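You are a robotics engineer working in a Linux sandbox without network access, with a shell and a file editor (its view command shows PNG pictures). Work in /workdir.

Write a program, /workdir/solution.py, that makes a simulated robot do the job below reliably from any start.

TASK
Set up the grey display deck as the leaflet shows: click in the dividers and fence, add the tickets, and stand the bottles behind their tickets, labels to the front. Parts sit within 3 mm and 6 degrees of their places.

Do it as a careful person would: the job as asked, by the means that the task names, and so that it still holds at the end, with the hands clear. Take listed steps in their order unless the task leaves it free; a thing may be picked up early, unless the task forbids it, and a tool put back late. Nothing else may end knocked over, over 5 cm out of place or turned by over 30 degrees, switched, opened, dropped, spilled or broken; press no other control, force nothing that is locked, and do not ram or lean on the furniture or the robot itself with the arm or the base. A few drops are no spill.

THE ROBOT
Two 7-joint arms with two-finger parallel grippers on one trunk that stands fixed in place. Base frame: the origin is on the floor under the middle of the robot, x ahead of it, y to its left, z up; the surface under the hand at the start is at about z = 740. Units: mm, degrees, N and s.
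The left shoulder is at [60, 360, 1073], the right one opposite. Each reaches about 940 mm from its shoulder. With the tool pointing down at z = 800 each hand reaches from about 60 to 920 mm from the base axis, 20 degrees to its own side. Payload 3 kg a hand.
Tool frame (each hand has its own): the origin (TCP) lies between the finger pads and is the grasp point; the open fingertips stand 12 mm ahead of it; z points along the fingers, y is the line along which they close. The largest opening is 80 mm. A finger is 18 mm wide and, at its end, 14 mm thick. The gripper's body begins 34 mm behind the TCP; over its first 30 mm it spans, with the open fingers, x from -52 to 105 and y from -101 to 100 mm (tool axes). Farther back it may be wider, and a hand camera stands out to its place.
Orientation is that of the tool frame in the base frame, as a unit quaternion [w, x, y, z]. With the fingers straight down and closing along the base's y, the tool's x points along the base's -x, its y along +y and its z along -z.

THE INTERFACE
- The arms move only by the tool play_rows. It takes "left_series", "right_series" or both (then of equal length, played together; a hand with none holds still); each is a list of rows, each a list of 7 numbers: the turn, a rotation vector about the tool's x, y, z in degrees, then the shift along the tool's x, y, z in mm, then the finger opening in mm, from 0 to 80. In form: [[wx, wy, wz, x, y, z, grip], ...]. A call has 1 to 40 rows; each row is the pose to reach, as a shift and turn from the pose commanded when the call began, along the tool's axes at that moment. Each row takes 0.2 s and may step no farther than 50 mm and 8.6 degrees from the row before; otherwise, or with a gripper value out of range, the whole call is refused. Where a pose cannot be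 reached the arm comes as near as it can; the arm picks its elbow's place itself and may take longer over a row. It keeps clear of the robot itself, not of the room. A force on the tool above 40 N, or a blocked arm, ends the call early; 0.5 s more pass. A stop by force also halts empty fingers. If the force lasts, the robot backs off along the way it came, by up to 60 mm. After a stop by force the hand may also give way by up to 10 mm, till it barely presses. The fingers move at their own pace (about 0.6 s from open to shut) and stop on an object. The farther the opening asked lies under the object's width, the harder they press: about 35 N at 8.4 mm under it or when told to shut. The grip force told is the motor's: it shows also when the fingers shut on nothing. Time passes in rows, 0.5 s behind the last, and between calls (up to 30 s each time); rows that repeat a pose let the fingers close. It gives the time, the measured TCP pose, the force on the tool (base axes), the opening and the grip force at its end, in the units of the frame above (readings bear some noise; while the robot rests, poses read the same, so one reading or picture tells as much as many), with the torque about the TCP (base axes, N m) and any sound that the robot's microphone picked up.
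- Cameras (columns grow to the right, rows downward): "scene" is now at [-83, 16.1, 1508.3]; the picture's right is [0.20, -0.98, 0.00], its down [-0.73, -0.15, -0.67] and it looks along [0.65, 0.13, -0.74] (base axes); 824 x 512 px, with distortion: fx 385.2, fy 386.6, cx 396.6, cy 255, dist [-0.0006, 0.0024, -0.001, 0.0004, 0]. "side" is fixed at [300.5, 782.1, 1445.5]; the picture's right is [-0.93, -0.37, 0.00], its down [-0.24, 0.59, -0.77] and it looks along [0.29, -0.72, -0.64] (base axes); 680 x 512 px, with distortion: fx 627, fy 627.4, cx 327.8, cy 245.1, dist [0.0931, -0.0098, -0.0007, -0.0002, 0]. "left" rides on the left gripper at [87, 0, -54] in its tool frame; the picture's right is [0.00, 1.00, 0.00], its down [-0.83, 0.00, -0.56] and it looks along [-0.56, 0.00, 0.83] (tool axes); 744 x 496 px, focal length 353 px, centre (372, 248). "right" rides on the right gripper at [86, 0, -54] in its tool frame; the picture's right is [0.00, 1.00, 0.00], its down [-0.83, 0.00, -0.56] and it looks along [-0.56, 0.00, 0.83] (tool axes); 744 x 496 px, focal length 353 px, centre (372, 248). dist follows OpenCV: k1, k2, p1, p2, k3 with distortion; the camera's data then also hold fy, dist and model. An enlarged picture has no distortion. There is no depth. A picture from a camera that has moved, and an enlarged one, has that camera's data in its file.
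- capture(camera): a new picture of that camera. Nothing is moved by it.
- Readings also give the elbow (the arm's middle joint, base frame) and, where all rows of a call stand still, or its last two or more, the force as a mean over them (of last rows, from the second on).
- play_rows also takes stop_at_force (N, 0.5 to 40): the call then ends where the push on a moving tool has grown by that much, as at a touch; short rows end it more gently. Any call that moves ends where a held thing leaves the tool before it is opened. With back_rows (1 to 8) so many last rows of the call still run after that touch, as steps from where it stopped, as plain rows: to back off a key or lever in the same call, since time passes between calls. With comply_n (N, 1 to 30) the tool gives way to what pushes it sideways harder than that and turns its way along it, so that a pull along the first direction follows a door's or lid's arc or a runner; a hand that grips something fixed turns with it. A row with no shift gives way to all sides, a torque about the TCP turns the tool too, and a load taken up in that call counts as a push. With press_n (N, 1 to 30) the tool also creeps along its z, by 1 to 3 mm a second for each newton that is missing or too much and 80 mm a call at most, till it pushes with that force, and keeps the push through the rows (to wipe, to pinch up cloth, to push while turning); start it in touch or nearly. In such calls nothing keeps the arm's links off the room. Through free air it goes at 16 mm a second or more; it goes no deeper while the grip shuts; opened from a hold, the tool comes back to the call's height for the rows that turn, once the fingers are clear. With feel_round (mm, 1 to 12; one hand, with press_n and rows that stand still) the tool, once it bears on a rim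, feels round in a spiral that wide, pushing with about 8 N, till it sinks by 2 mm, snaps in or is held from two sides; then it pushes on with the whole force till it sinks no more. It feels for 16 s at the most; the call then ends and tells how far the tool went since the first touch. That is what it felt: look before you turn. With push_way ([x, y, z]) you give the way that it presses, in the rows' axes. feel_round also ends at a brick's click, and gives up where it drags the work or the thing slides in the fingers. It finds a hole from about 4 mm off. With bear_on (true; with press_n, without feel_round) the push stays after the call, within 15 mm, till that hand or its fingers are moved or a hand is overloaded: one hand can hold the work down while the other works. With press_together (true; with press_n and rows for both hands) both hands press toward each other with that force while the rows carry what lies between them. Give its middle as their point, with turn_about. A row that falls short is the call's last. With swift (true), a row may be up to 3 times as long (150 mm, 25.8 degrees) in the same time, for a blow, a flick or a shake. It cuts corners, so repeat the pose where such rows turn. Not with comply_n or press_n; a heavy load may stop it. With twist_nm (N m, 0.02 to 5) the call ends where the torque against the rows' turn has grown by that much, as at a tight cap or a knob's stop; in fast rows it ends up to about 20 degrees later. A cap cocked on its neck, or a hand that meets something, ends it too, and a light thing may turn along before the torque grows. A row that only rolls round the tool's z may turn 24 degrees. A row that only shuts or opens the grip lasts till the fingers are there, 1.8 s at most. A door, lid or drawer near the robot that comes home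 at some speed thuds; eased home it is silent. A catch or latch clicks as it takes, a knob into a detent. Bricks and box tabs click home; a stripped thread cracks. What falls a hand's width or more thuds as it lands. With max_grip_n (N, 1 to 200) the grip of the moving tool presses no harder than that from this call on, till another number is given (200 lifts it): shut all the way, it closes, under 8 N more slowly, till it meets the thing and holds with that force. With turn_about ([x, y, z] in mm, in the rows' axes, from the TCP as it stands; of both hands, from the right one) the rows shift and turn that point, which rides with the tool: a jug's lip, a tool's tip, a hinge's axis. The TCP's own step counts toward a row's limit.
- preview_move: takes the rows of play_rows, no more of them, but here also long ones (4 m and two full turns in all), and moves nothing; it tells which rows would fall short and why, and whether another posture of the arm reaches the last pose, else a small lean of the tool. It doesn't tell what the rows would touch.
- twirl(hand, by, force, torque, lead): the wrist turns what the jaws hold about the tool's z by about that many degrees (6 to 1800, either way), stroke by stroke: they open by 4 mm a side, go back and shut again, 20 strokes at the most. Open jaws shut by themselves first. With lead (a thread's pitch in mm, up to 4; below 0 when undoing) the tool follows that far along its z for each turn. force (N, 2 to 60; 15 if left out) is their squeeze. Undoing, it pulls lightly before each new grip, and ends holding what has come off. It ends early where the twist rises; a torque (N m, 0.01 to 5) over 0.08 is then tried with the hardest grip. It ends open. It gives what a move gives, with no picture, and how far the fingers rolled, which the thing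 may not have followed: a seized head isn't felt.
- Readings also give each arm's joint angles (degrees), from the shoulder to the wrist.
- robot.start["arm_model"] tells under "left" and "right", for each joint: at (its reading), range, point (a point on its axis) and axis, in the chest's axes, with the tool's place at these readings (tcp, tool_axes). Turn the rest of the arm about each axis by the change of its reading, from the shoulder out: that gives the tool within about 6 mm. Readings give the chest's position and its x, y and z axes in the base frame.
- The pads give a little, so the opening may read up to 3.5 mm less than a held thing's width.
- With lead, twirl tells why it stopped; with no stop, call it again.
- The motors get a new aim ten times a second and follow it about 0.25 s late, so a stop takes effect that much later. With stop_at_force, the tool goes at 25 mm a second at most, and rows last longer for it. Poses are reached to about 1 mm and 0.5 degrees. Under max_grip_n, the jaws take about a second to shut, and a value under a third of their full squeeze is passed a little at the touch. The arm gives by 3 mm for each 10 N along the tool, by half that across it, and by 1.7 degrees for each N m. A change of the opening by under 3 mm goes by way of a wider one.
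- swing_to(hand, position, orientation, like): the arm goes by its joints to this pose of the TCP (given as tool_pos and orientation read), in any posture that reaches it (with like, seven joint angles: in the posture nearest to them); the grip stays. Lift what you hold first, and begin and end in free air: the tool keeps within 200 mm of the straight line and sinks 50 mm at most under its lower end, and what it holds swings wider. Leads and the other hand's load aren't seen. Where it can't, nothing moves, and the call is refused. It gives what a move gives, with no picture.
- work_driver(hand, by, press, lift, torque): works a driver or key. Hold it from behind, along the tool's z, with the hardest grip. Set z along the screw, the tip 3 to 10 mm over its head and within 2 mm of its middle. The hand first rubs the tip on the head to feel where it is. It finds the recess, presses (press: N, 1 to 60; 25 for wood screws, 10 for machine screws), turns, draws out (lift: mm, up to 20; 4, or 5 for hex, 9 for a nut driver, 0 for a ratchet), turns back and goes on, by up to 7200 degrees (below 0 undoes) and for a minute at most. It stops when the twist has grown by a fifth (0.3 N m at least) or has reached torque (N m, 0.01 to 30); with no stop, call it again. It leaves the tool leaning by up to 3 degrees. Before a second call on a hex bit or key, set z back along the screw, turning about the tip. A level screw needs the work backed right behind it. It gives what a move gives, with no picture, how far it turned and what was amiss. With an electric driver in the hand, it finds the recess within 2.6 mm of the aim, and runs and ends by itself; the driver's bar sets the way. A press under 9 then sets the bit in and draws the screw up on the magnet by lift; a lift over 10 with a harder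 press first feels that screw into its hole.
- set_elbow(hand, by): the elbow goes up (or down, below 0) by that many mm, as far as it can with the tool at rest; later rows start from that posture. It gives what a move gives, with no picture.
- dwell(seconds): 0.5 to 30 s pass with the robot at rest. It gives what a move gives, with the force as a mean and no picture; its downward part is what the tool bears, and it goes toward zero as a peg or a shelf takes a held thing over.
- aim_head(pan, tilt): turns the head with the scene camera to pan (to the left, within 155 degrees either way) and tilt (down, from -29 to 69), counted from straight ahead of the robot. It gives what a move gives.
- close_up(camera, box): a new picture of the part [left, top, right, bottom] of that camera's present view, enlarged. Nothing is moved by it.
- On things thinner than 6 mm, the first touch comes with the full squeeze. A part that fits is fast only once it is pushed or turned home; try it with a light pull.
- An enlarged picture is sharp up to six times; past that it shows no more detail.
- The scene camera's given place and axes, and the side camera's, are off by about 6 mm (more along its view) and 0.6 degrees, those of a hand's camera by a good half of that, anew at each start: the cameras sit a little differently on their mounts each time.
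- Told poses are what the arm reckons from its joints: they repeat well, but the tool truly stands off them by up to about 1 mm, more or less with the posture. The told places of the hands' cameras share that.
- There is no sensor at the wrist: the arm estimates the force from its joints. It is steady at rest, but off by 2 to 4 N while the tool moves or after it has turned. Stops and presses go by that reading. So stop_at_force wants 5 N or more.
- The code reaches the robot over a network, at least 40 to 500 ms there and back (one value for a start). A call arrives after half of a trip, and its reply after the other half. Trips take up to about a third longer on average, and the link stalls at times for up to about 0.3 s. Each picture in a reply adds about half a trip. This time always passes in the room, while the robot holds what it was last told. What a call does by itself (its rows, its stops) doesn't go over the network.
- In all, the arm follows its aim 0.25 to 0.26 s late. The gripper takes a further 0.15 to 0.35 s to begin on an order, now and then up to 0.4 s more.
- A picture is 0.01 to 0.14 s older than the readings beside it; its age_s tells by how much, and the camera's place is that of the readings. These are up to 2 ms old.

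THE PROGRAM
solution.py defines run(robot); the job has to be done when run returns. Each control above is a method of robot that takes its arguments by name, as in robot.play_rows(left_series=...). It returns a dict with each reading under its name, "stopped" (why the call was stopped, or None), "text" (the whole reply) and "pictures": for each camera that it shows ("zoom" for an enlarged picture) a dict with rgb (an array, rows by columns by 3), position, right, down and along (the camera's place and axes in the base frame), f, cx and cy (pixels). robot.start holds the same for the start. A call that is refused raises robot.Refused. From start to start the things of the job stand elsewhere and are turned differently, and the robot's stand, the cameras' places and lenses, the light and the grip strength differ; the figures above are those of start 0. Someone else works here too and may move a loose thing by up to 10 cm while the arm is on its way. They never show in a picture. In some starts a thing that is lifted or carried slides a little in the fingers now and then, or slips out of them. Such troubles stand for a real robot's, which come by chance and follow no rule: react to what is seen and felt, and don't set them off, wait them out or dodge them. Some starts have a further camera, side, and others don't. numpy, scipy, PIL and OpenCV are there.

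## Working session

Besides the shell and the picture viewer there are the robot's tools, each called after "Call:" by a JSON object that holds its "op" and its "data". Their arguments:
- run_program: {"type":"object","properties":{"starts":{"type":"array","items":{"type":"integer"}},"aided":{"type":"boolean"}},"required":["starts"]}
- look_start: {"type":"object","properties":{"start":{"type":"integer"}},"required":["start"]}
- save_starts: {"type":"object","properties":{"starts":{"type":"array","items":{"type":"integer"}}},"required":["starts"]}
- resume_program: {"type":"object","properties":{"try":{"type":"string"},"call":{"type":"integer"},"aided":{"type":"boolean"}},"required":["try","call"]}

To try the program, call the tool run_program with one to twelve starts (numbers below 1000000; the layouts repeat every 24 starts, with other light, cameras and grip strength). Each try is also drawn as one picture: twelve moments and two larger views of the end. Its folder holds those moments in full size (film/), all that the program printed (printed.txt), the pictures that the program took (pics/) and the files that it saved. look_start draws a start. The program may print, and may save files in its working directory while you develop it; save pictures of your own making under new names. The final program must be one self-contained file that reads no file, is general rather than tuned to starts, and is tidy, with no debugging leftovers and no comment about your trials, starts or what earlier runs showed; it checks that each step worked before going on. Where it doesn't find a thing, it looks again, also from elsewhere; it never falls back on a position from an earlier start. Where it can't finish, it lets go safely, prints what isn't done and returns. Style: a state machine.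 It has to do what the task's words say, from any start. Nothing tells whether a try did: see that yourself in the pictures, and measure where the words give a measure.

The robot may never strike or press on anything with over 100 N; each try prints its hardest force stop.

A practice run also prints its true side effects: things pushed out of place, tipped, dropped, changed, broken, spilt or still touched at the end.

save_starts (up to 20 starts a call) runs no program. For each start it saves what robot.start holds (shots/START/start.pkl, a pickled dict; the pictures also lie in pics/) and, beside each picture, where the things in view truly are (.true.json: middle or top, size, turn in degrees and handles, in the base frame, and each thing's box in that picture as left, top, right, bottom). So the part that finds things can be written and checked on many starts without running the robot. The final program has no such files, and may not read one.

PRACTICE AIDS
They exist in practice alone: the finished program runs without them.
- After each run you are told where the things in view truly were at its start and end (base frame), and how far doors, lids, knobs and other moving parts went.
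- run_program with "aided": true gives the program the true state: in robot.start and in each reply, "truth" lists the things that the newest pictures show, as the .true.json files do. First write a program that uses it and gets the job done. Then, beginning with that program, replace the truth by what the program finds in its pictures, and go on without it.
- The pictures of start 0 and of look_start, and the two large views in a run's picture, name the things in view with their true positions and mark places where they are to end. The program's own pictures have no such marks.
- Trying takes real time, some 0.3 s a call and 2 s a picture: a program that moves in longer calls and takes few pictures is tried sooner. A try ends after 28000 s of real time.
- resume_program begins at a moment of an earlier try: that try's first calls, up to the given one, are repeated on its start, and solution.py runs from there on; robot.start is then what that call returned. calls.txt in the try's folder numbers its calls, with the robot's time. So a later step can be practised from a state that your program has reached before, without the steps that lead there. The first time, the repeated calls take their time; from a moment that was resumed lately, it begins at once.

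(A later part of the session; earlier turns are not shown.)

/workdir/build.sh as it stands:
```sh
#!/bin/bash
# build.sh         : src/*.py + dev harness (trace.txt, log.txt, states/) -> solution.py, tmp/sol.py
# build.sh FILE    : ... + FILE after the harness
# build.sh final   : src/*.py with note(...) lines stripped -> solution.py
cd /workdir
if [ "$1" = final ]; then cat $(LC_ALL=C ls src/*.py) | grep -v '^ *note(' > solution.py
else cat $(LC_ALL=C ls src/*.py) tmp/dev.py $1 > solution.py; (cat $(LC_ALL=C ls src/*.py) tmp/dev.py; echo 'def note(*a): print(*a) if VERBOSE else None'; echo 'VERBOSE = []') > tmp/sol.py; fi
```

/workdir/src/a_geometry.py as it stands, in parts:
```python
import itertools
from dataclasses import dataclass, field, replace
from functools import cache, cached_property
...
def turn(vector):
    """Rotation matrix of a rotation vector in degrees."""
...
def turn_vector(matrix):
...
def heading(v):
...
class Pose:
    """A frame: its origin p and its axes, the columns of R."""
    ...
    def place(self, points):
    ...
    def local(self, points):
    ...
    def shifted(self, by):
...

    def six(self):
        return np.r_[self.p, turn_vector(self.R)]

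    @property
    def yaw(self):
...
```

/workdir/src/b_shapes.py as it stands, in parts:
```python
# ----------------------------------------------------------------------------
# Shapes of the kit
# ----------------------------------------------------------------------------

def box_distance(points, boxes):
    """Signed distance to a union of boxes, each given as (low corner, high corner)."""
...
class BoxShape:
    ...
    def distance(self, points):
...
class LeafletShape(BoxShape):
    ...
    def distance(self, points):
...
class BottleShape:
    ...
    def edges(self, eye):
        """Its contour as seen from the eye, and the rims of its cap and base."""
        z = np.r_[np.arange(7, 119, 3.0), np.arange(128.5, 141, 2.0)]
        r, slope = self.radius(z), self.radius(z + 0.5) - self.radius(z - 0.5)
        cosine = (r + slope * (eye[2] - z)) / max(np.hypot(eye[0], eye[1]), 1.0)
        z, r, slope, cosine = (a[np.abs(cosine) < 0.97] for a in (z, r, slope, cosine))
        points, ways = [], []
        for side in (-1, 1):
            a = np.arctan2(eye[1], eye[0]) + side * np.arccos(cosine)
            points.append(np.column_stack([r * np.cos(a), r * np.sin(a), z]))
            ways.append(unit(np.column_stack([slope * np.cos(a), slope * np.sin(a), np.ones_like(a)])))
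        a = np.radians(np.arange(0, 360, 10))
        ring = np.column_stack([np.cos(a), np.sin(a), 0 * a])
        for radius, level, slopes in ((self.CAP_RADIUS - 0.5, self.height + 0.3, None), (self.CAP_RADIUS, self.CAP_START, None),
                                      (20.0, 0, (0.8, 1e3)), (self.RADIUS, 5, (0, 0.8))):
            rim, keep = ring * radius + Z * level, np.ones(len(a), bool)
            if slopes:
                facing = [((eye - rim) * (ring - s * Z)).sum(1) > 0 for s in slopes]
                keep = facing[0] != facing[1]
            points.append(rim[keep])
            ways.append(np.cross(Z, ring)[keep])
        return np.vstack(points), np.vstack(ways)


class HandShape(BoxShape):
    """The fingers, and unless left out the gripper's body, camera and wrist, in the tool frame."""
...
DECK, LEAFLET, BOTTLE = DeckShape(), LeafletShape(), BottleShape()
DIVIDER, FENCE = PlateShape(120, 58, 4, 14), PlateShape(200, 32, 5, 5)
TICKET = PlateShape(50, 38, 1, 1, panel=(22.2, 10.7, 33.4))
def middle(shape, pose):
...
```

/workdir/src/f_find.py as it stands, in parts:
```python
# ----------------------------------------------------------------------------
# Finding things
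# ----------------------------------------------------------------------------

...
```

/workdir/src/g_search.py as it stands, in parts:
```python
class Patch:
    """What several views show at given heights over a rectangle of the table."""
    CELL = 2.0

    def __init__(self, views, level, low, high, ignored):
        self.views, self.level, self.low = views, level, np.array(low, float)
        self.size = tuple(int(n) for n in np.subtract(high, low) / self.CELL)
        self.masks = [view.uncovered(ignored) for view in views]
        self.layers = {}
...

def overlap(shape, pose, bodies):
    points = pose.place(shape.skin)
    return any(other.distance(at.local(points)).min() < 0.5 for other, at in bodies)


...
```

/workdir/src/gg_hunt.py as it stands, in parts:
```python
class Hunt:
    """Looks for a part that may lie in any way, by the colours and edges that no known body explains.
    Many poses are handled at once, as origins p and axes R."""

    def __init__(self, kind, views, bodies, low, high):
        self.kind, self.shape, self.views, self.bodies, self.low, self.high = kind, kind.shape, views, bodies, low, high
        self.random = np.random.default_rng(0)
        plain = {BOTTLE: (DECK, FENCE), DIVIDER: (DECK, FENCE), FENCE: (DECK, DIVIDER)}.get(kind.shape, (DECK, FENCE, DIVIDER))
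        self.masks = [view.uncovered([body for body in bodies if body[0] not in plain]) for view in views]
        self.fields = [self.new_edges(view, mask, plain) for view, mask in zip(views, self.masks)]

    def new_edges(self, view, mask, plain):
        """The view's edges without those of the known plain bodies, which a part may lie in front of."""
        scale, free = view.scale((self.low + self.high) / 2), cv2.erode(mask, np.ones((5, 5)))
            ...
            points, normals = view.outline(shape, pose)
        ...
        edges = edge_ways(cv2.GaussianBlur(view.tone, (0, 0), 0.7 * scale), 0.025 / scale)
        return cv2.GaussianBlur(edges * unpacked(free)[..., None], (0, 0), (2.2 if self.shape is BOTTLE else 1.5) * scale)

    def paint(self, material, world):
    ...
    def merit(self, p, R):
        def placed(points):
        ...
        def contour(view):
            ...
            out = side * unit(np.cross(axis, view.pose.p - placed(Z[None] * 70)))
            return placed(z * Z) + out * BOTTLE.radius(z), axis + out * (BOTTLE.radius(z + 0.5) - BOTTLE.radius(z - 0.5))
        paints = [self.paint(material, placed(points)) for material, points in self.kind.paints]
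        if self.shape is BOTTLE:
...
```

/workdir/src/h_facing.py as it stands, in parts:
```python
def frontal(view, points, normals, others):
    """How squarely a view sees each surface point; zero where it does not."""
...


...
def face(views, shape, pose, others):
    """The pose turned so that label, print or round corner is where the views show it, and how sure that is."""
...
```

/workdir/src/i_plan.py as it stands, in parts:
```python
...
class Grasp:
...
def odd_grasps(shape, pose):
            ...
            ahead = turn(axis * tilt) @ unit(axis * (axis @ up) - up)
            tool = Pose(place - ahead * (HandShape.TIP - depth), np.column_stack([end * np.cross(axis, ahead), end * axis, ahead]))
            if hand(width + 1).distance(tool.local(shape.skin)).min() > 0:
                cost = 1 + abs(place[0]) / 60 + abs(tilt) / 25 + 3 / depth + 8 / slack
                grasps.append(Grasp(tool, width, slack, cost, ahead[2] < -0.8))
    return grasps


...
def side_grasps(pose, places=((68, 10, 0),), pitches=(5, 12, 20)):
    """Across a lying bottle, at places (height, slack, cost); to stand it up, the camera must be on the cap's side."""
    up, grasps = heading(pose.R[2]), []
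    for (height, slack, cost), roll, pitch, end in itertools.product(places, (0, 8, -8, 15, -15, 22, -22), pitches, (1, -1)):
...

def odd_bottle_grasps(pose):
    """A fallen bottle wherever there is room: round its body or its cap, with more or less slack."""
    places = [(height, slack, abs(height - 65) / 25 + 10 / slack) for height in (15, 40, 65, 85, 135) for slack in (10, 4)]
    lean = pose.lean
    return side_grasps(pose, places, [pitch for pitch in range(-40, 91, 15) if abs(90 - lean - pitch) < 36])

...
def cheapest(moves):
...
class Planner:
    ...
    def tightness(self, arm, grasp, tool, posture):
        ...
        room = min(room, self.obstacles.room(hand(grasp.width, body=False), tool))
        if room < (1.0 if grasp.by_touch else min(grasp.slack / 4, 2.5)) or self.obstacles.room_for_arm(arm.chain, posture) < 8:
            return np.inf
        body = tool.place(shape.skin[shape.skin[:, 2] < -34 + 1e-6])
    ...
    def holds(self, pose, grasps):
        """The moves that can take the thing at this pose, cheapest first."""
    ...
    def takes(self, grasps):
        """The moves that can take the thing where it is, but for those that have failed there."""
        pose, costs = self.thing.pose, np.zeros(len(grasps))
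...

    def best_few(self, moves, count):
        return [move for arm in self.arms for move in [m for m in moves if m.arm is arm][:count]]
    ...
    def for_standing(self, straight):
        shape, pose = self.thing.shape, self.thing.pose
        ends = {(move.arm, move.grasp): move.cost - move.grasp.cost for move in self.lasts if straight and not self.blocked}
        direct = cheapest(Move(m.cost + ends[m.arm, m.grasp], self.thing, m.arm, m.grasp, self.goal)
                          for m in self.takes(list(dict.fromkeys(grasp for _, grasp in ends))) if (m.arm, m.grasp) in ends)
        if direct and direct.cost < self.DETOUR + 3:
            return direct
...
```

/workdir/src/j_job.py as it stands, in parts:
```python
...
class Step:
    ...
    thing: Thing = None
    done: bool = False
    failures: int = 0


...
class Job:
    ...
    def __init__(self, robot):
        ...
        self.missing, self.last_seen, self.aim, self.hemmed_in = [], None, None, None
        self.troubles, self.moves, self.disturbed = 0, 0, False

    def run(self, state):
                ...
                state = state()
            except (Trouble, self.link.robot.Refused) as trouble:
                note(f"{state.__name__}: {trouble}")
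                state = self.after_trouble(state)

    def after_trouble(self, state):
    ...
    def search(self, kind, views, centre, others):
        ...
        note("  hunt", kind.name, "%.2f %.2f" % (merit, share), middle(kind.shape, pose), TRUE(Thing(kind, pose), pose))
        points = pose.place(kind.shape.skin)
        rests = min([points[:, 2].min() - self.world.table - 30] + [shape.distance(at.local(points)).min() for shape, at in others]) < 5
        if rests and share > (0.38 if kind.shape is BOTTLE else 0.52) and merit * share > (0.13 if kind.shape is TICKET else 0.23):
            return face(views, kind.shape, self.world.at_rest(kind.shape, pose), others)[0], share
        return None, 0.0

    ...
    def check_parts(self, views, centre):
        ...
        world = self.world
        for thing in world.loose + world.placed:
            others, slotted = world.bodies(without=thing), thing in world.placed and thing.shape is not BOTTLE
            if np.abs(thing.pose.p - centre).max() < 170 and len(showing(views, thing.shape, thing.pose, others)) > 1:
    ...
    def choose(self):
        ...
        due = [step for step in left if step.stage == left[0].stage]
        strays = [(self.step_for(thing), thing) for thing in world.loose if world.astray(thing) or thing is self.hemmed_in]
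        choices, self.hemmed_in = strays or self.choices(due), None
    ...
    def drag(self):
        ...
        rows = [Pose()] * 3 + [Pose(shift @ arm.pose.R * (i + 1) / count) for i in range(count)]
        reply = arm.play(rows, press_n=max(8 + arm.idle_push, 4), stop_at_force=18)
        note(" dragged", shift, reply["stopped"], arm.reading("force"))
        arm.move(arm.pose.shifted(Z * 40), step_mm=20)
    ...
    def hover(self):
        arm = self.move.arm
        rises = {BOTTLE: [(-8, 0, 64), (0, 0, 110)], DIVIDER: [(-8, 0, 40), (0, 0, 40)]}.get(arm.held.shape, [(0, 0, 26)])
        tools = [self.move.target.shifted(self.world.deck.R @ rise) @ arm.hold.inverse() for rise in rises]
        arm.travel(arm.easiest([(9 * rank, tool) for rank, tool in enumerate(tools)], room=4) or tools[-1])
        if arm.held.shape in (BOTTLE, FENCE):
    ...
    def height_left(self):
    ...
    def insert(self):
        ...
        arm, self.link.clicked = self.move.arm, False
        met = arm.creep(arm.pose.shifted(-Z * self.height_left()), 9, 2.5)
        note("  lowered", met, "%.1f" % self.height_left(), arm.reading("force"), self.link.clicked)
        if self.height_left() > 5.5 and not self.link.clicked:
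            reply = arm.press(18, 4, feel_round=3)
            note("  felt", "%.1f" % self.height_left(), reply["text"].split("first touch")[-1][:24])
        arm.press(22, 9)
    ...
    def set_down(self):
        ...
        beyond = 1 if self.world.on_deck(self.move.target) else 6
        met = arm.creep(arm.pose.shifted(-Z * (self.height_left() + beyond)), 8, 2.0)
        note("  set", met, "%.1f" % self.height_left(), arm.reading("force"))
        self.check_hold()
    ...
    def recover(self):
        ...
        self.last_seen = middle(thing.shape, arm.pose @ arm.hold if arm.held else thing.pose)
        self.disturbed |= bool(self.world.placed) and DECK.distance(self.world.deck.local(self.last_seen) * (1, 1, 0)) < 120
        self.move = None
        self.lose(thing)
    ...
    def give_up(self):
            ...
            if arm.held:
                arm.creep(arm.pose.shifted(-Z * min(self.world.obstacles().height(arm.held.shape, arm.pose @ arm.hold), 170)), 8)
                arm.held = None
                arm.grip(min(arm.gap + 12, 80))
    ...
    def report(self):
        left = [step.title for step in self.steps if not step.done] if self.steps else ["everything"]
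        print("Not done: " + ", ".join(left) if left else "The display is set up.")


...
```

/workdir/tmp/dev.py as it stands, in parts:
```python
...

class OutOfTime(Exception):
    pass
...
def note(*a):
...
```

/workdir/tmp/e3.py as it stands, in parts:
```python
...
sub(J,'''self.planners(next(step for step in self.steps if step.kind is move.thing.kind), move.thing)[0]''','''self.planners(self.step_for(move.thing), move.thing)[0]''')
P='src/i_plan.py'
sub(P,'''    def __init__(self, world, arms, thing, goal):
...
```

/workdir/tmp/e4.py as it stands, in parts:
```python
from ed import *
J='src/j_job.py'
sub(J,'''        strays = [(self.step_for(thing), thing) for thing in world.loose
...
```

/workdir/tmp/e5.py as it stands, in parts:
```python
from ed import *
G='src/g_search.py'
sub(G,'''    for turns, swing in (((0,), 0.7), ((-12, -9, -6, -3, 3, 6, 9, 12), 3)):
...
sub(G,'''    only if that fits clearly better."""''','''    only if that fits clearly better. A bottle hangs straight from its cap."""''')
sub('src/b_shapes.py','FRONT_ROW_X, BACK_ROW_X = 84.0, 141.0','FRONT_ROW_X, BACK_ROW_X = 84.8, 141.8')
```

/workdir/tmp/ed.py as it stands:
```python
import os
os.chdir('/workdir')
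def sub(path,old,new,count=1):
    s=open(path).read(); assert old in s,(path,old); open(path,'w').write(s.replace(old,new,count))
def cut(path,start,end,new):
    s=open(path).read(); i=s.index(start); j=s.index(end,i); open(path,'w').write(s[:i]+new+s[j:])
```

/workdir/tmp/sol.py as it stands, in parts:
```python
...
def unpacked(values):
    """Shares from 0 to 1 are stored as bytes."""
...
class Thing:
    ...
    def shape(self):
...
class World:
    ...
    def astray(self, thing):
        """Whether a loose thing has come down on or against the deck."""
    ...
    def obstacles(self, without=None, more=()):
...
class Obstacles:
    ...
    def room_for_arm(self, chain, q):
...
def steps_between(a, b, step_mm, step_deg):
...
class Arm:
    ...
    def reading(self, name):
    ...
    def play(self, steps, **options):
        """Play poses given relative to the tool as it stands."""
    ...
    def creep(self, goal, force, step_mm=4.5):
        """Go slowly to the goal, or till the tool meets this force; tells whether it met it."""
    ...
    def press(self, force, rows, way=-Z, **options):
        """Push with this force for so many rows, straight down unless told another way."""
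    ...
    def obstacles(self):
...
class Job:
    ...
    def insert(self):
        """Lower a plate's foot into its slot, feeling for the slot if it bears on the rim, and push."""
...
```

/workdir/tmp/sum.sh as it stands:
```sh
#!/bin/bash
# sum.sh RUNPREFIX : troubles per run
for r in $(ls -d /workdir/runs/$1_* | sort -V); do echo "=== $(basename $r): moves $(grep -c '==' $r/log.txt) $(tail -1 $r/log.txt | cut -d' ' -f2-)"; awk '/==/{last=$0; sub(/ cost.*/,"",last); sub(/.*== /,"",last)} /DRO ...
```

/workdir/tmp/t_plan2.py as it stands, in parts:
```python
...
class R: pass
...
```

```bash
cd /workdir/tmp && cat > e6.py <<'EOF'
from ed import *
J,P,H='src/j_job.py','src/i_plan.py','src/gg_hunt.py'
sub('src/a_geometry.py','import itertools\n','''"""Sets up the display deck: dividers, fence, tickets, then the back and the front row of bottles.

The parts are found, and measured to a millimetre, by fitting their shapes to edges in the pictures.
A planner picks hand and grasp, and sets a part down on the way where one grasp cannot do it all.
The states of the job (class Job, at the end):

    find_deck -> survey -> read_leaflet -> choose
    choose -> approach -> take -> carry
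    carry, to the table   -> (hand_over ->) set_down -> release -> choose
    carry, a plate home   -> (show ->) hover -> align -> insert -> release -> (push_home ->) inspect_plate
    carry, a bottle home  -> hover -> align -> set_down -> release -> inspect_bottle (-> nudge -> set_down)
    inspect_plate, inspect_bottle -> tick_off -> choose
    choose, with all done -> (review ->) finish -> report
    any trouble -> recover -> carry, put_aside or look_again -> choose; too many -> give_up -> report
"""
import itertools
''')
sub('src/a_geometry.py','''    def six(self):
        return np.r_[self.p, turn_vector(self.R)]

''','')
sub('tmp/dev.py','''class OutOfTime(''','''Pose.six = lambda self: np.r_[self.p, turn_vector(self.R)]
Step.failures = 0


class OutOfTime(''')
sub(J,'''    done: bool = False
    failures: int = 0
''','''    done: bool = False
''')
sub('src/b_shapes.py','''        for radius, level, slopes in ((self.CAP_RADIUS - 0.5, self.height + 0.3, None), (self.CAP_RADIUS, self.CAP_START, None),
                                      (20.0, 0, (0.8, 1e3)), (self.RADIUS, 5, (0, 0.8))):
''','''        rims = [(self.CAP_RADIUS - 0.5, self.height + 0.3, None), (self.CAP_RADIUS, self.CAP_START, None),
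                (20.0, 0, (0.8, 1e3)), (self.RADIUS, 5, (0, 0.8))]
        for radius, level, slopes in rims:
''')
sub(H,'''        plain = {BOTTLE: (DECK, FENCE), DIVIDER: (DECK, FENCE), FENCE: (DECK, DIVIDER)}.get(kind.shape, (DECK, FENCE, DIVIDER))
''','''        plain = (DECK, *{TICKET: (FENCE, DIVIDER), FENCE: (DIVIDER,)}.get(kind.shape, (FENCE,)))
''')
sub(H,'''        return cv2.GaussianBlur(edges * unpacked(free)[..., None], (0, 0), (2.2 if self.shape is BOTTLE else 1.5) * scale)
''','''        blur = 2.2 if self.shape is BOTTLE else 1.5
        return cv2.GaussianBlur(edges * unpacked(free)[..., None], (0, 0), blur * scale)
''')
sub(H,'''            return placed(z * Z) + out * BOTTLE.radius(z), axis + out * (BOTTLE.radius(z + 0.5) - BOTTLE.radius(z - 0.5))
''','''            slope = BOTTLE.radius(z + 0.5) - BOTTLE.radius(z - 0.5)
            return placed(z * Z) + out * BOTTLE.radius(z), axis + out * slope
''')
sub(H,'class Hunt:','''# ----------------------------------------------------------------------------
# Finding a part that has fallen or been moved
# ----------------------------------------------------------------------------

class Hunt:''')
sub('src/h_facing.py','def frontal(','''# ----------------------------------------------------------------------------
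# Which way a part faces
# ----------------------------------------------------------------------------

def frontal(''')
sub('src/g_search.py','class Patch:','''# ----------------------------------------------------------------------------
# Finding and measuring the parts
# ----------------------------------------------------------------------------

class Patch:''')
sub('src/f_find.py','# Finding things\n','# Finding the deck and the leaflet\n')
sub(P,'''            tool = Pose(place - ahead * (HandShape.TIP - depth), np.column_stack([end * np.cross(axis, ahead), end * axis, ahead]))
''','''            axes = np.column_stack([end * np.cross(axis, ahead), end * axis, ahead])
            tool = Pose(place - ahead * (HandShape.TIP - depth), axes)
''')
cut(P,'    up, grasps = heading(pose.R[2]), []','    return grasps','''    up, rolls, grasps = heading(pose.R[2]), (0, 8, -8, 15, -15, 22, -22), []
    for (height, slack, cost), roll, pitch, end in itertools.product(places, rolls, pitches, (1, -1)):
        out = turn(Z * (up + roll)) @ turn(-Y * pitch)
        tool = Pose(Z * height + (3 + abs(roll) / 5) * out[:, 0], out @ np.column_stack([end * Z, end * Y, -X]))
        cost += abs(roll) / 8 + abs(pitch - 13) / 20
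        stands_it_up = end > 0 and pitch > 0 and 50 < height < 90
        grasps.append(Grasp(tool, 2 * float(BOTTLE.radius(height)), slack, cost, stands_it_up))
''')
sub(P,'''    places = [(height, slack, abs(height - 65) / 25 + 10 / slack) for height in (15, 40, 65, 85, 135) for slack in (10, 4)]
''','''    places = [(height, slack, abs(height - 65) / 25 + 10 / slack)
              for height in (15, 40, 65, 85, 135) for slack in (10, 4)]
''')
sub(P,'''        if room < (1.0 if grasp.by_touch else min(grasp.slack / 4, 2.5)) or self.obstacles.room_for_arm(arm.chain, posture) < 8:
''','''        least = 1.0 if grasp.by_touch else min(grasp.slack / 4, 2.5)
        if room < least or self.obstacles.room_for_arm(arm.chain, posture) < 8:
''')
cut(P,'        """The moves that can take the thing where it is, but','    def best_few','''        """The moves that can take the thing where it is, but for those like one that has failed there.
        For a fallen thing, two failures rule out all grasps of that width."""
        pose, strikes = self.thing.pose, np.zeros(len(grasps))
        for centre, tool, width in self.world.failed_grasps:
            if np.linalg.norm(middle(self.thing.shape, pose) - centre) < 12:
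                alike = np.array([steps_between(pose @ grasp.pose, tool, 25, 25) < 1 for grasp in grasps])
                strikes += [grasp.width == width for grasp in grasps] * (2 * alike + (pose.lean > 1))
        return self.holds(pose, [grasp for grasp, count in zip(grasps, strikes) if count < 2])

''')
cut(P,'        ends = {(move.arm, move.grasp)','        if direct and direct.cost','''        lasts = self.lasts if straight and not self.blocked else []
        ends = {(move.arm, move.grasp): move.cost - move.grasp.cost for move in lasts}
        firsts = self.takes(list(dict.fromkeys(move.grasp for move in lasts)))
        direct = cheapest(replace(move, cost=move.cost + ends[move.arm, move.grasp], target=self.goal)
                          for move in firsts if (move.arm, move.grasp) in ends)
''')
cut(J,'        points = pose.place(kind.shape.skin)\n','            return face(views','''        points = pose.place(kind.shape.skin)
        rests = points[:, 2].min() < self.world.table + 35 or overlap(kind.shape, pose, others, 5)
        least_share, least_both = {BOTTLE: (0.38, 0.23), TICKET: (0.52, 0.13)}.get(kind.shape, (0.52, 0.23))
        if rests and share > least_share and merit * share > least_both:
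''')
sub(J,'''        points = pose.place(kind.shape.skin)
        rests = points[:, 2].min() < self.world.table + 35 or overlap(kind.shape, pose, others, 5)
''','''        lowest = pose.place(kind.shape.skin)[:, 2].min()
        rests = lowest < self.world.table + 35 or overlap(kind.shape, pose, others, 5)
''')
sub('src/g_search.py','def overlap(shape, pose, bodies):','def overlap(shape, pose, bodies, margin=0.5):')
sub('src/g_search.py','.min() < 0.5 for other, at in bodies','.min() < margin for other, at in bodies')
sub(J,'''for thing in world.loose if world.astray(thing) or thing is self.hemmed_in]''','''for thing in world.loose
                  if world.astray(thing) or thing is self.hemmed_in]''')
sub(J,'''        rises = {BOTTLE: [(-8, 0, 64), (0, 0, 110)], DIVIDER: [(-8, 0, 40), (0, 0, 40)]}.get(arm.held.shape, [(0, 0, 26)])
''','''        rises = {BOTTLE: [(-8, 0, 64), (0, 0, 110)], DIVIDER: [(-8, 0, 40), (0, 0, 40)]}
        rises = rises.get(arm.held.shape, [(0, 0, 26)])
''')
sub(J,'''        self.disturbed |= bool(self.world.placed) and DECK.distance(self.world.deck.local(self.last_seen) * (1, 1, 0)) < 120
''','''        if self.world.placed and DECK.distance(self.world.deck.local(self.last_seen) * (1, 1, 0)) < 120:
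            self.disturbed = True
''')
sub(J,'''                arm.creep(arm.pose.shifted(-Z * min(self.world.obstacles().height(arm.held.shape, arm.pose @ arm.hold), 170)), 8)
''','''                height = self.world.obstacles().height(arm.held.shape, arm.pose @ arm.hold)
                arm.creep(arm.pose.shifted(-Z * height), 8, max(4.5, height / 38))
''')
sub(J,'''        reply = arm.play(rows, press_n=max(8 + arm.idle_push, 4), stop_at_force=18)
        note(" dragged", shift, reply["stopped"], arm.reading("force"))''','''        arm.play(rows, press_n=max(8 + arm.idle_push, 4), stop_at_force=18)
        note(" dragged", shift, self.link.readings["stopped"], arm.reading("force"))''')
sub(J,'''        met = arm.creep(arm.pose.shifted(-Z * self.height_left()), 9, 2.5)
        note("  lowered", met,''','''        arm.creep(arm.pose.shifted(-Z * self.height_left()), 9, 2.5)
        note("  lowered", bool(self.link.readings["stopped"]),''')
sub(J,'''            reply = arm.press(18, 4, feel_round=3)
            note("  felt", "%.1f" % self.height_left(), reply["text"]''','''            arm.press(18, 4, feel_round=3)
            note("  felt", "%.1f" % self.height_left(), self.link.readings["text"]''')
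sub(J,'''        met = arm.creep(arm.pose.shifted(-Z * (self.height_left() + beyond)), 8, 2.0)
        note("  set", met,''','''        arm.creep(arm.pose.shifted(-Z * (self.height_left() + beyond)), 8, 2.0)
        note("  set", bool(self.link.readings["stopped"]),''')
sub(J,'''            except (Trouble, self.link.robot.Refused) as trouble:
                note(f"{state.__name__}: {trouble}")
                state = self.after_trouble(state)
''','''            except (Trouble, self.link.robot.Refused, ValueError, cv2.error) as trouble:     # or a fit that broke down
                note(f"{state.__name__}: {trouble}", "" if isinstance(trouble, Trouble) else "ODD " + traceback.format_exc()[-700:])
                self.last_trouble = trouble
                state = self.after_trouble(state)
''')
sub(J,'''        self.troubles, self.moves, self.disturbed = 0, 0, False
''','''        self.troubles, self.moves, self.last_trouble, self.disturbed = 0, 0, None, False
''')
sub(J,'''        print("Not done: " + ", ".join(left) if left else "The display is set up.")
''','''        print(f"Not done: {', '.join(left)}. Last trouble: {self.last_trouble}." if left else "The display is set up.")
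''')
EOF
python3 e6.py; cd ..; ./build.sh; python3 tmp/lint.py; sed -n 28,62p src/j_job.py; cd tmp; python3 t_plan3.py 10 7 | cut -c1-200
```

```text
unused def __matmul__
unused local edges {'eye'}
unused def __call__
attrs never read set()
2607 lines
class Job:
    """A state machine: each state is a method that does one thing, checks it and returns the next state."""
    TABLE_GUESS = 740.0
    PATIENCE = 14    # troubles, and moves, in a row that finish no step
    TIME = 3600.0    # s for the whole job

    def __init__(self, robot):
        self.link, self.world = Link(robot), World(self.TABLE_GUESS)
        self.arms = [Arm(self.link, self.world, side) for side in ("left", "right")]
        self.arms[0].other, self.arms[1].other = self.arms[::-1]
        self.head = Camera(self.link, "scene", robot.start["pictures"]["scene"])
        self.steps, self.step, self.move, self.views = [], None, None, []
        self.missing, self.last_seen, self.aim, self.hemmed_in = [], None, None, None
        self.troubles, self.moves, self.last_trouble, self.disturbed = 0, 0, None, False

    def run(self, state):
        while state:
            try:
                state = state()
            except (Trouble, self.link.robot.Refused, ValueError, cv2.error) as trouble:     # or a fit that broke down
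                note(f"{state.__name__}: {trouble}", "" if isinstance(trouble, Trouble) else "ODD " + traceback.format_exc()[-700:])
                self.last_trouble = trouble
                state = self.after_trouble(state)

    def after_trouble(self, state):
        self.troubles += 1
        if state == self.give_up:
            return self.report
        if self.worn_out():
            return self.give_up
        return self.recover if self.steps else self.turn_head

    def worn_out(self):
        return max(self.troubles, self.moves) > self.PATIENCE or self.link.readings["time_s"] > self.TIME

10 44s 18 dd:R0! dd:R1! ff:R1! pt:L2! wt:R2! rt:R2! wb:R4 wb:R2! pb:L5 pb:L2! rb:L6 rb:R1! pb:L4 pb:L1! wb:L3 wb:L1! rb:L14 rb:R0! finish
7 63s 18 dd:R2! dd:L3! ff:R2! wt:L3! pt:L2! rt:R2! rb:L3! wb:R4 wb:L1! pb:L5 pb:L1! wb:L6 wb:L1! pb:L4 pb:L1! rb:L13~ rb:L3 rb:L1! finish
```

```bash
cd /workdir && python3 - <<'EOF'
import sys; sys.path.insert(0,'tmp')
from ed import *
sub('src/i_plan.py','''                strikes += [grasp.width == width for grasp in grasps] * (2 * alike + (pose.lean > 1))''','''                strikes += np.equal([grasp.width for grasp in grasps], width) * (2 * alike + (pose.lean > 1))''')
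EOF
mkdir -p bak/08 && cp src/* bak/08/ && echo "0 0.4 4" > tmp/drops.txt && ./build.sh tmp/exp_drop.py
```

```text
(no output)
```

Call:
{"op": "run_program", "data": {"starts": [63,64,65,66,67,68]}}

```text
start 63: the program ran to its end; ended at 829 s after 474 calls; force stops 0; side effects: none; picture: runs/025_start63/film.png
truly, at the start (base frame, mm): pine price ticket middle [554.0, 48.0, 759.0], turned -71.0 degrees; small pine disinfectant bottle middle [614.0, 240.0, 762.0], turned -94.0 degrees; small pine disinfectant bottle middle [548.0, 412.0, 763.0], turned -107.0 degrees; whitener price ticket middle [559.0, -102.0, 759.0], turned -101.0 degrees; small fabric whitener bottle middle [626.0, 314.0, 762.0], turned -91.0 degrees; small fabric whitener bottle middle [461.0, -56.0, 762.0], turned 149.0 degrees; rose price ticket middle [516.0, 90.0, 759.0], turned -89.0 degrees; small rose floor cleaner bottle middle [805.0, 369.0, 763.0], turned -174.0 degrees; small rose floor cleaner bottle middle [755.0, 235.0, 811.0], turned 40.0 degrees; lane divider middle [691.0, -123.0, 769.0], turned -111.0 degrees; lane divider middle [722.0, -188.0, 769.0], turned -95.0 degrees; front fence middle [763.0, -253.0, 756.0], turned -19.0 degrees; shelf display leaflet middle [913.0, 58.0, 873.0], turned -92.0 degrees; thumb nut middle [680.0, 493.0, 747.0], turned 90.0 degrees; offer peg middle [620.0, 558.0, 752.0], turned 90.0 degrees
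truly, at the end (base frame, mm): pine price ticket middle [601.0, 121.0, 769.0], turned -90.0 degrees; small pine disinfectant bottle middle [730.0, 121.0, 829.0], turned -90.0 degrees; small pine disinfectant bottle middle [672.0, 122.0, 829.0], turned -90.0 degrees; whitener price ticket middle [601.0, 50.0, 769.0], turned -90.0 degrees; small fabric whitener bottle middle [728.0, 51.0, 829.0], turned -89.0 degrees; small fabric whitener bottle middle [672.0, 50.0, 829.0], turned -90.0 degrees; rose price ticket middle [601.0, -20.0, 769.0], turned -90.0 degrees; small rose floor cleaner bottle middle [671.0, -19.0, 829.0], turned -89.0 degrees; small rose floor cleaner bottle middle [729.0, -21.0, 829.0], turned -89.0 degrees; lane divider middle [704.0, 15.0, 779.0], turned -90.0 degrees; lane divider middle [704.0, 86.0, 779.0], turned -90.0 degrees; front fence middle [630.0, 50.0, 766.0], turned 90.0 degrees; offer peg middle [560.0, 558.0, 752.0], turned 90.0 degrees; drink mix name block middle [560.0, 645.0, 756.0], turned -85.0 degrees; offer peg middle [620.0, 558.0, 752.0], turned 90.0 degrees
The display is set up.

start 64: the program ran to its end; ended at 1163 s after 701 calls; force stops 0; side effects: none; picture: runs/025_start64/film.png
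truly, at the start (base frame, mm): pine price ticket middle [519.0, 59.0, 759.0], turned 6.0 degrees; small pine disinfectant bottle middle [602.0, 233.0, 762.0], turned -97.0 degrees; small pine disinfectant bottle middle [603.0, 417.0, 763.0], turned -91.0 degrees; whitener price ticket middle [557.0, 5.0, 759.0], turned -106.0 degrees; small fabric whitener bottle middle [626.0, 327.0, 762.0], turned -93.0 degrees; small fabric whitener bottle middle [453.0, -67.0, 762.0], turned 157.0 degrees; rose price ticket middle [525.0, 148.0, 759.0], turned -106.0 degrees; small rose floor cleaner bottle middle [865.0, 360.0, 763.0], turned -164.0 degrees; small rose floor cleaner bottle middle [751.0, 244.0, 811.0], turned 55.0 degrees; lane divider middle [605.0, -109.0, 769.0], turned -113.0 degrees; lane divider middle [717.0, -203.0, 769.0], turned -85.0 degrees; front fence middle [654.0, -252.0, 756.0], turned 7.0 degrees; shelf display leaflet middle [908.0, 30.0, 873.0], turned -90.0 degrees; offer peg middle [560.0, 558.0, 752.0], turned 90.0 degrees; thumb nut middle [680.0, 493.0, 747.0], turned 90.0 degrees; offer peg middle [620.0, 558.0, 752.0], turned 90.0 degrees
truly, at the end (base frame, mm): pine price ticket middle [601.0, 121.0, 769.0], turned -90.0 degrees; small pine disinfectant bottle middle [730.0, 121.0, 829.0], turned -89.0 degrees; small pine disinfectant bottle middle [673.0, 121.0, 829.0], turned -90.0 degrees; whitener price ticket middle [601.0, 50.0, 769.0], turned -90.0 degrees; small fabric whitener bottle middle [729.0, 50.0, 829.0], turned -90.0 degrees; small fabric whitener bottle middle [671.0, 51.0, 829.0], turned -92.0 degrees; rose price ticket middle [601.0, -20.0, 769.0], turned -90.0 degrees; small rose floor cleaner bottle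 middle [673.0, -20.0, 829.0], turned -89.0 degrees; small rose floor cleaner bottle middle [730.0, -20.0, 829.0], turned -90.0 degrees; lane divider middle [704.0, 85.0, 779.0], turned -90.0 degrees; lane divider middle [705.0, 15.0, 779.0], turned -90.0 degrees; front fence middle [630.0, 50.0, 766.0], turned -90.0 degrees; offer peg middle [560.0, 558.0, 752.0], turned 90.0 degrees; drink mix name block middle [560.0, 645.0, 756.0], turned -85.0 degrees; offer peg middle [620.0, 558.0, 752.0], turned 90.0 degrees
The display is set up.

start 65: the program ran to its end; ended at 1015 s after 594 calls; force stops 0; side effects: none; picture: runs/025_start65/film.png
truly, at the start (base frame, mm): pine price ticket middle [529.0, 88.0, 759.0], turned -103.0 degrees; small pine disinfectant bottle middle [587.0, 281.0, 762.0], turned -91.0 degrees; small pine disinfectant bottle middle [525.0, 448.0, 763.0], turned -92.0 degrees; whitener price ticket middle [481.0, 142.0, 759.0], turned -59.0 degrees; small fabric whitener bottle middle [625.0, 364.0, 762.0], turned -91.0 degrees; small fabric whitener bottle middle [457.0, -29.0, 762.0], turned -178.0 degrees; rose price ticket middle [530.0, 182.0, 759.0], turned -112.0 degrees; small rose floor cleaner bottle middle [768.0, 426.0, 763.0], turned 175.0 degrees; small rose floor cleaner bottle middle [730.0, 282.0, 811.0], turned -68.0 degrees; lane divider middle [634.0, -39.0, 769.0], turned -89.0 degrees; lane divider middle [594.0, -156.0, 769.0], turned -90.0 degrees; front fence middle [784.0, -169.0, 756.0], turned -3.0 degrees; thumb nut middle [680.0, 543.0, 747.0], turned 90.0 degrees; offer peg middle [560.0, 608.0, 752.0], turned 90.0 degrees; offer peg middle [620.0, 608.0, 752.0], turned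 90.0 degrees; thumb nut middle [710.0, 605.0, 747.0], turned 90.0 degrees
truly, at the end (base frame, mm): pine price ticket middle [601.0, 171.0, 769.0], turned -90.0 degrees; small pine disinfectant bottle middle [729.0, 170.0, 829.0], turned -91.0 degrees; small pine disinfectant bottle middle [672.0, 170.0, 829.0], turned -90.0 degrees; whitener price ticket middle [601.0, 101.0, 769.0], turned -90.0 degrees; small fabric whitener bottle middle [729.0, 101.0, 829.0], turned -90.0 degrees; small fabric whitener bottle middle [672.0, 101.0, 829.0], turned -90.0 degrees; rose price ticket middle [601.0, 30.0, 769.0], turned -90.0 degrees; small rose floor cleaner bottle middle [672.0, 30.0, 829.0], turned -91.0 degrees; small rose floor cleaner bottle middle [728.0, 30.0, 829.0], turned -91.0 degrees; lane divider middle [704.0, 136.0, 779.0], turned -90.0 degrees; lane divider middle [704.0, 65.0, 779.0], turned -90.0 degrees; front fence middle [630.0, 100.0, 766.0], turned 90.0 degrees; offer peg middle [560.0, 608.0, 752.0], turned 90.0 degrees; drink mix name block middle [560.0, 695.0, 756.0], turned -85.0 degrees; offer peg middle [620.0, 608.0, 752.0], turned 90.0 degrees
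The display is set up.

start 66: the program ran to its end; ended at 880 s after 543 calls; force stops 0; side effects: none; picture: runs/025_start66/film.png
truly, at the start (base frame, mm): pine price ticket middle [560.0, 28.0, 759.0], turned -175.0 degrees; small pine disinfectant bottle middle [620.0, 231.0, 762.0], turned -90.0 degrees; small pine disinfectant bottle middle [646.0, 422.0, 763.0], turned -82.0 degrees; whitener price ticket middle [490.0, 29.0, 759.0], turned -83.0 degrees; small fabric whitener bottle middle [617.0, 319.0, 762.0], turned -88.0 degrees; small fabric whitener bottle middle [537.0, -202.0, 762.0], turned 154.0 degrees; rose price ticket middle [518.0, 141.0, 759.0], turned -106.0 degrees; small rose floor cleaner bottle middle [820.0, 366.0, 763.0], turned -172.0 degrees; small rose floor cleaner bottle middle [755.0, 235.0, 811.0], turned 40.0 degrees; lane divider middle [691.0, -137.0, 769.0], turned -91.0 degrees; lane divider middle [675.0, -196.0, 769.0], turned -85.0 degrees; front fence middle [770.0, -244.0, 756.0], turned 5.0 degrees; thumb nut middle [680.0, 493.0, 747.0], turned 90.0 degrees; offer peg middle [560.0, 558.0, 752.0], turned 90.0 degrees; offer peg middle [620.0, 558.0, 752.0], turned 90.0 degrees; shelf display leaflet middle [921.0, 26.0, 873.0], turned -93.0 degrees
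truly, at the end (base frame, mm): pine price ticket middle [601.0, 121.0, 769.0], turned -90.0 degrees; small pine disinfectant bottle middle [671.0, 121.0, 829.0], turned -89.0 degrees; small pine disinfectant bottle middle [729.0, 122.0, 829.0], turned -88.0 degrees; whitener price ticket middle [601.0, 50.0, 769.0], turned -90.0 degrees; small fabric whitener bottle middle [729.0, 51.0, 829.0], turned -90.0 degrees; small fabric whitener bottle middle [672.0, 51.0, 829.0], turned -90.0 degrees; rose price ticket middle [601.0, -20.0, 769.0], turned -90.0 degrees; small rose floor cleaner bottle middle [672.0, -20.0, 829.0], turned -90.0 degrees; small rose floor cleaner bottle middle [729.0, -20.0, 829.0], turned -91.0 degrees; lane divider middle [704.0, 86.0, 779.0], turned -90.0 degrees; lane divider middle [704.0, 15.0, 779.0], turned -90.0 degrees; front fence middle [630.0, 50.0, 766.0], turned 90.0 degrees; offer peg middle [560.0, 558.0, 752.0], turned 90.0 degrees; drink mix name block middle [560.0, 645.0, 756.0], turned -85.0 degrees; offer peg middle [620.0, 558.0, 752.0], turned 90.0 degrees
The display is set up.

start 67: the program ran to its end; ended at 1133 s after 554 calls; force stops 0; side effects: none; picture: runs/025_start67/film.png
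truly, at the start (base frame, mm): pine price ticket middle [523.0, 128.0, 759.0], turned -46.0 degrees; small pine disinfectant bottle middle [631.0, 343.0, 762.0], turned -89.0 degrees; small pine disinfectant bottle middle [644.0, 517.0, 763.0], turned -83.0 degrees; whitener price ticket middle [512.0, 46.0, 759.0], turned -123.0 degrees; small fabric whitener bottle middle [556.0, 415.0, 762.0], turned -91.0 degrees; small fabric whitener bottle middle [518.0, -94.0, 762.0], turned 177.0 degrees; rose price ticket middle [515.0, 312.0, 759.0], turned 59.0 degrees; small rose floor cleaner bottle middle [787.0, 466.0, 763.0], turned -180.0 degrees; small rose floor cleaner bottle middle [755.0, 335.0, 811.0], turned 40.0 degrees; lane divider middle [664.0, -37.0, 769.0], turned -90.0 degrees; lane divider middle [758.0, -98.0, 769.0], turned -102.0 degrees; front fence middle [701.0, -172.0, 756.0], turned -10.0 degrees
truly, at the end (base frame, mm): pine price ticket middle [601.0, 221.0, 769.0], turned -90.0 degrees; small pine disinfectant bottle middle [672.0, 221.0, 829.0], turned -91.0 degrees; small pine disinfectant bottle middle [729.0, 221.0, 829.0], turned -91.0 degrees; whitener price ticket middle [601.0, 150.0, 769.0], turned -90.0 degrees; small fabric whitener bottle middle [672.0, 151.0, 829.0], turned -90.0 degrees; small fabric whitener bottle middle [730.0, 151.0, 829.0], turned -90.0 degrees; rose price ticket middle [601.0, 79.0, 769.0], turned -90.0 degrees; small rose floor cleaner bottle middle [673.0, 80.0, 829.0], turned -91.0 degrees; small rose floor cleaner bottle middle [729.0, 80.0, 829.0], turned -91.0 degrees; lane divider middle [704.0, 186.0, 779.0], turned -90.0 degrees; lane divider middle [704.0, 115.0, 779.0], turned -90.0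 degrees; front fence middle [630.0, 150.0, 766.0], turned 90.0 degrees; offer peg middle [560.0, 658.0, 752.0], turned 90.0 degrees
The display is set up.

start 68: the program ran to its end; ended at 960 s after 405 calls; force stops 1, the hardest at 40 N; side effects: none; picture: runs/025_start68/film.png
truly, at the start (base frame, mm): pine price ticket middle [507.0, 148.0, 759.0], turned -104.0 degrees; small pine disinfectant bottle middle [634.0, 281.0, 762.0], turned -91.0 degrees; small pine disinfectant bottle middle [565.0, 455.0, 763.0], turned -82.0 degrees; whitener price ticket middle [499.0, 81.0, 759.0], turned 8.0 degrees; small fabric whitener bottle middle [625.0, 364.0, 762.0], turned -91.0 degrees; small fabric whitener bottle middle [531.0, -101.0, 762.0], turned -178.0 degrees; rose price ticket middle [508.0, 226.0, 759.0], turned 3.0 degrees; small rose floor cleaner bottle middle [850.0, 425.0, 763.0], turned 168.0 degrees; small rose floor cleaner bottle middle [756.0, 304.0, 811.0], turned 34.0 degrees; lane divider middle [670.0, -64.0, 769.0], turned -110.0 degrees; lane divider middle [709.0, -128.0, 769.0], turned -76.0 degrees; front fence middle [716.0, -225.0, 756.0], turned 11.0 degrees; thumb nut middle [680.0, 543.0, 747.0], turned 90.0 degrees; offer peg middle [560.0, 608.0, 752.0], turned 90.0 degrees; offer peg middle [620.0, 608.0, 752.0], turned 90.0 degrees
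truly, at the end (base frame, mm): pine price ticket middle [507.0, 148.0, 759.0], turned -104.0 degrees; small pine disinfectant bottle middle [634.0, 281.0, 762.0], turned -91.0 degrees; small pine disinfectant bottle middle [565.0, 455.0, 763.0], turned -82.0 degrees; whitener price ticket middle [499.0, 81.0, 759.0], turned 8.0 degrees; small fabric whitener bottle middle [625.0, 364.0, 762.0], turned -91.0 degrees; small fabric whitener bottle middle [531.0, -101.0, 762.0], turned -178.0 degrees; rose price ticket middle [508.0, 226.0, 759.0], turned 3.0 degrees; small rose floor cleaner bottle middle [850.0, 425.0, 763.0], turned 168.0 degrees; small rose floor cleaner bottle middle [756.0, 304.0, 811.0], turned 34.0 degrees; lane divider middle [648.0, 134.0, 787.0], turned -120.0 degrees; lane divider middle [709.0, -128.0, 769.0], turned -76.0 degrees; front fence middle [716.0, -225.0, 756.0], turned 11.0 degrees; offer peg middle [560.0, 608.0, 752.0], turned 90.0 degrees; drink mix name block middle [560.0, 695.0, 756.0], turned -85.0 degrees; offer peg middle [620.0, 608.0, 752.0], turned 90.0 degrees
Not done: the left divider, the right divider, the fence, the pine ticket, the whitener ticket, the rose ticket, the back pine bottle, the back whitener bottle, the back rose bottle, the front pine bottle, the front whitener bottle, the front rose bottle. Last trouble: the hand camera does not show the deck well.
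```

```bash
cd /workdir && ./tmp/sum.sh 025 | cut -c1-170; tmp/lg 025_start68 40 140 170 | head -50
```

```text
=== 025_start63: moves 18 829s END real 722 s cpu 128 s
   227 424s approach: the whitener bottle is not where it was   <the back whitener bottle right>
=== 025_start64: moves 26 1163s END real 1024 s cpu 174 s
   102 192s approach: the fence is not where it was   <the fence right>
   118 232s take: the fingers did not close on the fence   <the fence right>
   344 594s DROP whitener bottle [ 96.9  39.4 160.7]
   506 851s DROP pine bottle [ 18.  266.8 112.7]
   606 1002s DROP rose bottle [257.7 377.9  53. ]
=== 025_start65: moves 23 1014s END real 888 s cpu 154 s
   100 194s hover: the right arm was stopped: stopped in row 14 (right hand): the held thing left the tool; the commanded pose is now  <the fence right>
   244 444s insert: the pine ticket did not go into its slot   <the pine ticket left>
   401 703s DROP pine bottle [ 38.3 216.8 114.5]
   481 836s DROP whitener bottle [-140.5 -133.   112.1]
=== 025_start66: moves 20 880s END real 758 s cpu 123 s
   385 649s DROP pine bottle [ 75.5  70.6 111.8]
=== 025_start67: moves 21 1133s END real 916 s cpu 144 s
   307 644s DROP whitener bottle [133.4   0.   64.5]
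   433 910s DROP whitener bottle [-20.  259.  139.2]
=== 025_start68: moves 13 959s END real 808 s cpu 177 s
   3 8s find_deck: the deck is not in sight   <>
   5 11s find_deck: the deck is not in sight   <>
   82 198s push_home: the divider is not down in its slot   <the left divider left>
   101 250s carry: the left arm was stopped: stopped in row 7 (left hand): the held thing left the tool; the commanded pose is now th  <the left divider left>
   124 307s hover: the left arm was stopped: stopped in row 12 (left hand): the held thing left the tool; the commanded pose is now t  <the left divider left>
   180 430s align: the hand camera does not show the deck well   <the left divider right>
   186 444s align: the right arm was stopped: stopped in row 2 (right hand): the held thing left the tool; the commanded pose is now   <the left divider right>
   223 529s push_home: the divider is not down in its slot   <the left divider left>
   242 584s  dragged [-42.1  68.7   0. ] None [ 3.5 -2.2  6.1]
   260 631s take: the left arm was stopped: stopped in row 4 (left hand): the force on the tool passed its limit at 40 N (the reading  <the left divider left>
   277 664s show: the hand camera does not show the deck well   <the left divider left>
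   280 669s show: the hand camera does not show the deck well   <the left divider left>
   307 726s show: the hand camera does not show the deck well   <the left divider left>
   310 730s show: the hand camera does not show the deck well   <the left divider left>
   339 794s show: the hand camera does not show the deck well   <the left divider left>
   361 849s push_home: the divider is not down in its slot   <the left divider left>
   380 898s show: the left arm was stopped: stopped in row 9 (left hand): the held thing left the tool; the commanded pose is now the  <the left divider left>
   400 946s show: the hand camera does not show the deck well   <the left divider left>
42 93s floor 757.8000000000001 761.8504763052122 -0.498794409644723 [-4.3 -1.1  7.5]
43 95s deck [561.1  98.3 757.8   0.    0.    0. ] [ 5.7 -2.3 -0. ]
46 105s anchor 0.5393013100436681
47 105s lanes (np.float64(5.158578563597985), ('pine', 'whitener', 'rose')) (np.float64(1.9767157329479232), ('rose', 'whitener', 'pine'))
47 105s   guess whitener bottle 1.59 0.48 [624. 363. 762.]
47 105s   guess pine bottle 1.32 0.58 [564. 454. 762.]
47 105s   guess pine bottle 1.19 0.44 [631. 280. 762.]
47 105s   guess rose bottle 0.97 0.48 [755. 303. 811.]
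47 105s   guess whitener bottle 0.82 0.40 [ 529. -103.  762.]
47 105s   guess rose bottle 0.82 0.51 [852. 425. 762.]
47 105s   guess fence 0.73 0.51 [ 714. -227.  756.]
47 105s   guess divider 0.66 0.71 [670. -65. 769.]
47 105s   guess rose ticket 0.62 0.59 [508. 225. 759.]
47 105s   guess whitener ticket 0.61 0.57 [497.  80. 759.]
47 105s   guess divider 0.53 0.58 [ 709. -130.  768.]
47 105s   guess pine ticket 0.40 0.70 [506. 148. 759.]
47 105s   guess whitener bottle 0.38 0.27 [527. -70. 762.]
57 145s   hunt whitener bottle 0.85 0.69 [ 530.5 -101.9  762.4] 
57 145s == the left divider left cost 0.4 grasp [ 0.  0. 50.] 4.0 skew 0.0 tilt 0 to [677.6 133.7 749.8] -180 
60 158s  sight 0.99 [ 0.8 -0.2  0.   0.   0.  -0. ] 
62 160s  sight 0.99 [-0.1 -0.   0.6  0.   0.  -0. ] 
64 164s  gap 3.7 [ 0.4 -0.5  0.1]
68 170s   fits 0.72[ 0.6  1.8 -0. ] 0.80[ 2.8 -5.   0.6] 0.78[ 2.5 -5.   1.1]
68 170s   kept 0.80 [ 2.8  0.9 -5.  -0.4  0.6  0.2] 
73 178s   fits 0.62[ 0.3 -0.3 -0. ] 0.52[-6.1 -6.5 -0.2] 0.71[-1.8  0.2 -6. ]
73 178s   kept 0.71 [-1.8 -0.4  0.2  0.2 -6.  -0.3] 
74 181s   aim [ 0.2 -0.4 10.8 -0.1 -0.   0.1]
75 183s   lowered False 5.1 [1.8 1.3 6.9] False
76 186s   pressed -0.3 [ 1.1  1.2 21.3] False
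80 194s   pushed 5.1 [-4.6  1.9 16.3] False
81 196s   pushed 4.9 [-4.9  2.1 29.6] False
82 198s push_home: the divider is not down in its slot 
92 222s   hunt divider 0.39 0.74 [676.  132.5 784.4] 
92 222s == the left divider left cost 3.5 grasp [ 0.  0. 51.] 4.0 skew -0.0 tilt 7 to [391.2  -1.7 739.8] 168 
95 238s  sight 0.72 [ 0.7 -4.4  0.4 -0.  -0.  -0.1] 
97 241s  sight 0.52 [-0.3 -0.   0.3  0.  -0.   0. ] 
99 245s  gap 3.7 [-0.3 -0.2 -0.5]
101 250s carry: the left arm was stopped: stopped in row 7 (left hand): the held thing left the tool; the commanded pose is now the measured one 
112 273s   hunt divider 0.37 0.69 [683.  135.8 776.4] 
112 273s == the left divider left cost 0.2 grasp [ 0.  0. 50.] 4.0 skew 0.0 tilt 0 to [677.6 133.7 749.8] -180 
115 289s  sight 0.91 [ 8.7  0.5  0.1 -0.   0.   0. ] 
117 291s  sight 0.68 [-0.3 -0.1  0.2 -0.   0.   0.1] 
119 296s  gap 3.7 [-0.2 -0.3 -0. ]
123 301s   fits 0.33[-2.6 -0.1 -0.1] 0.53[-5.5 -1.1 -0.6] 0.55[-4.8 -1.9 -3.1]
123 301s   kept 0.55 [-4.8  0.8 -1.9  0.3 -3.1  0.2] 
124 307s hover: the left arm was stopped: stopped in row 12 (left hand): the held thing left the tool; the commanded pose is now the measured one 
134 329s   hunt divider 0.51 0.85 [689.4 103.7 762.2] 
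134 329s == the left divider left cost 9.9 grasp [ 56. -14.   4.] 8.0 skew 4.0 tilt 1 to [548.3 104.4 856. ] 150 relay
137 348s  sight 0.89 [-0.4  0.  -0.2 -0.   0.  -0. ] 
139 350s  sight 0.93 [-0.1  0.  -0.   0.  -0.  -0. ] 
```

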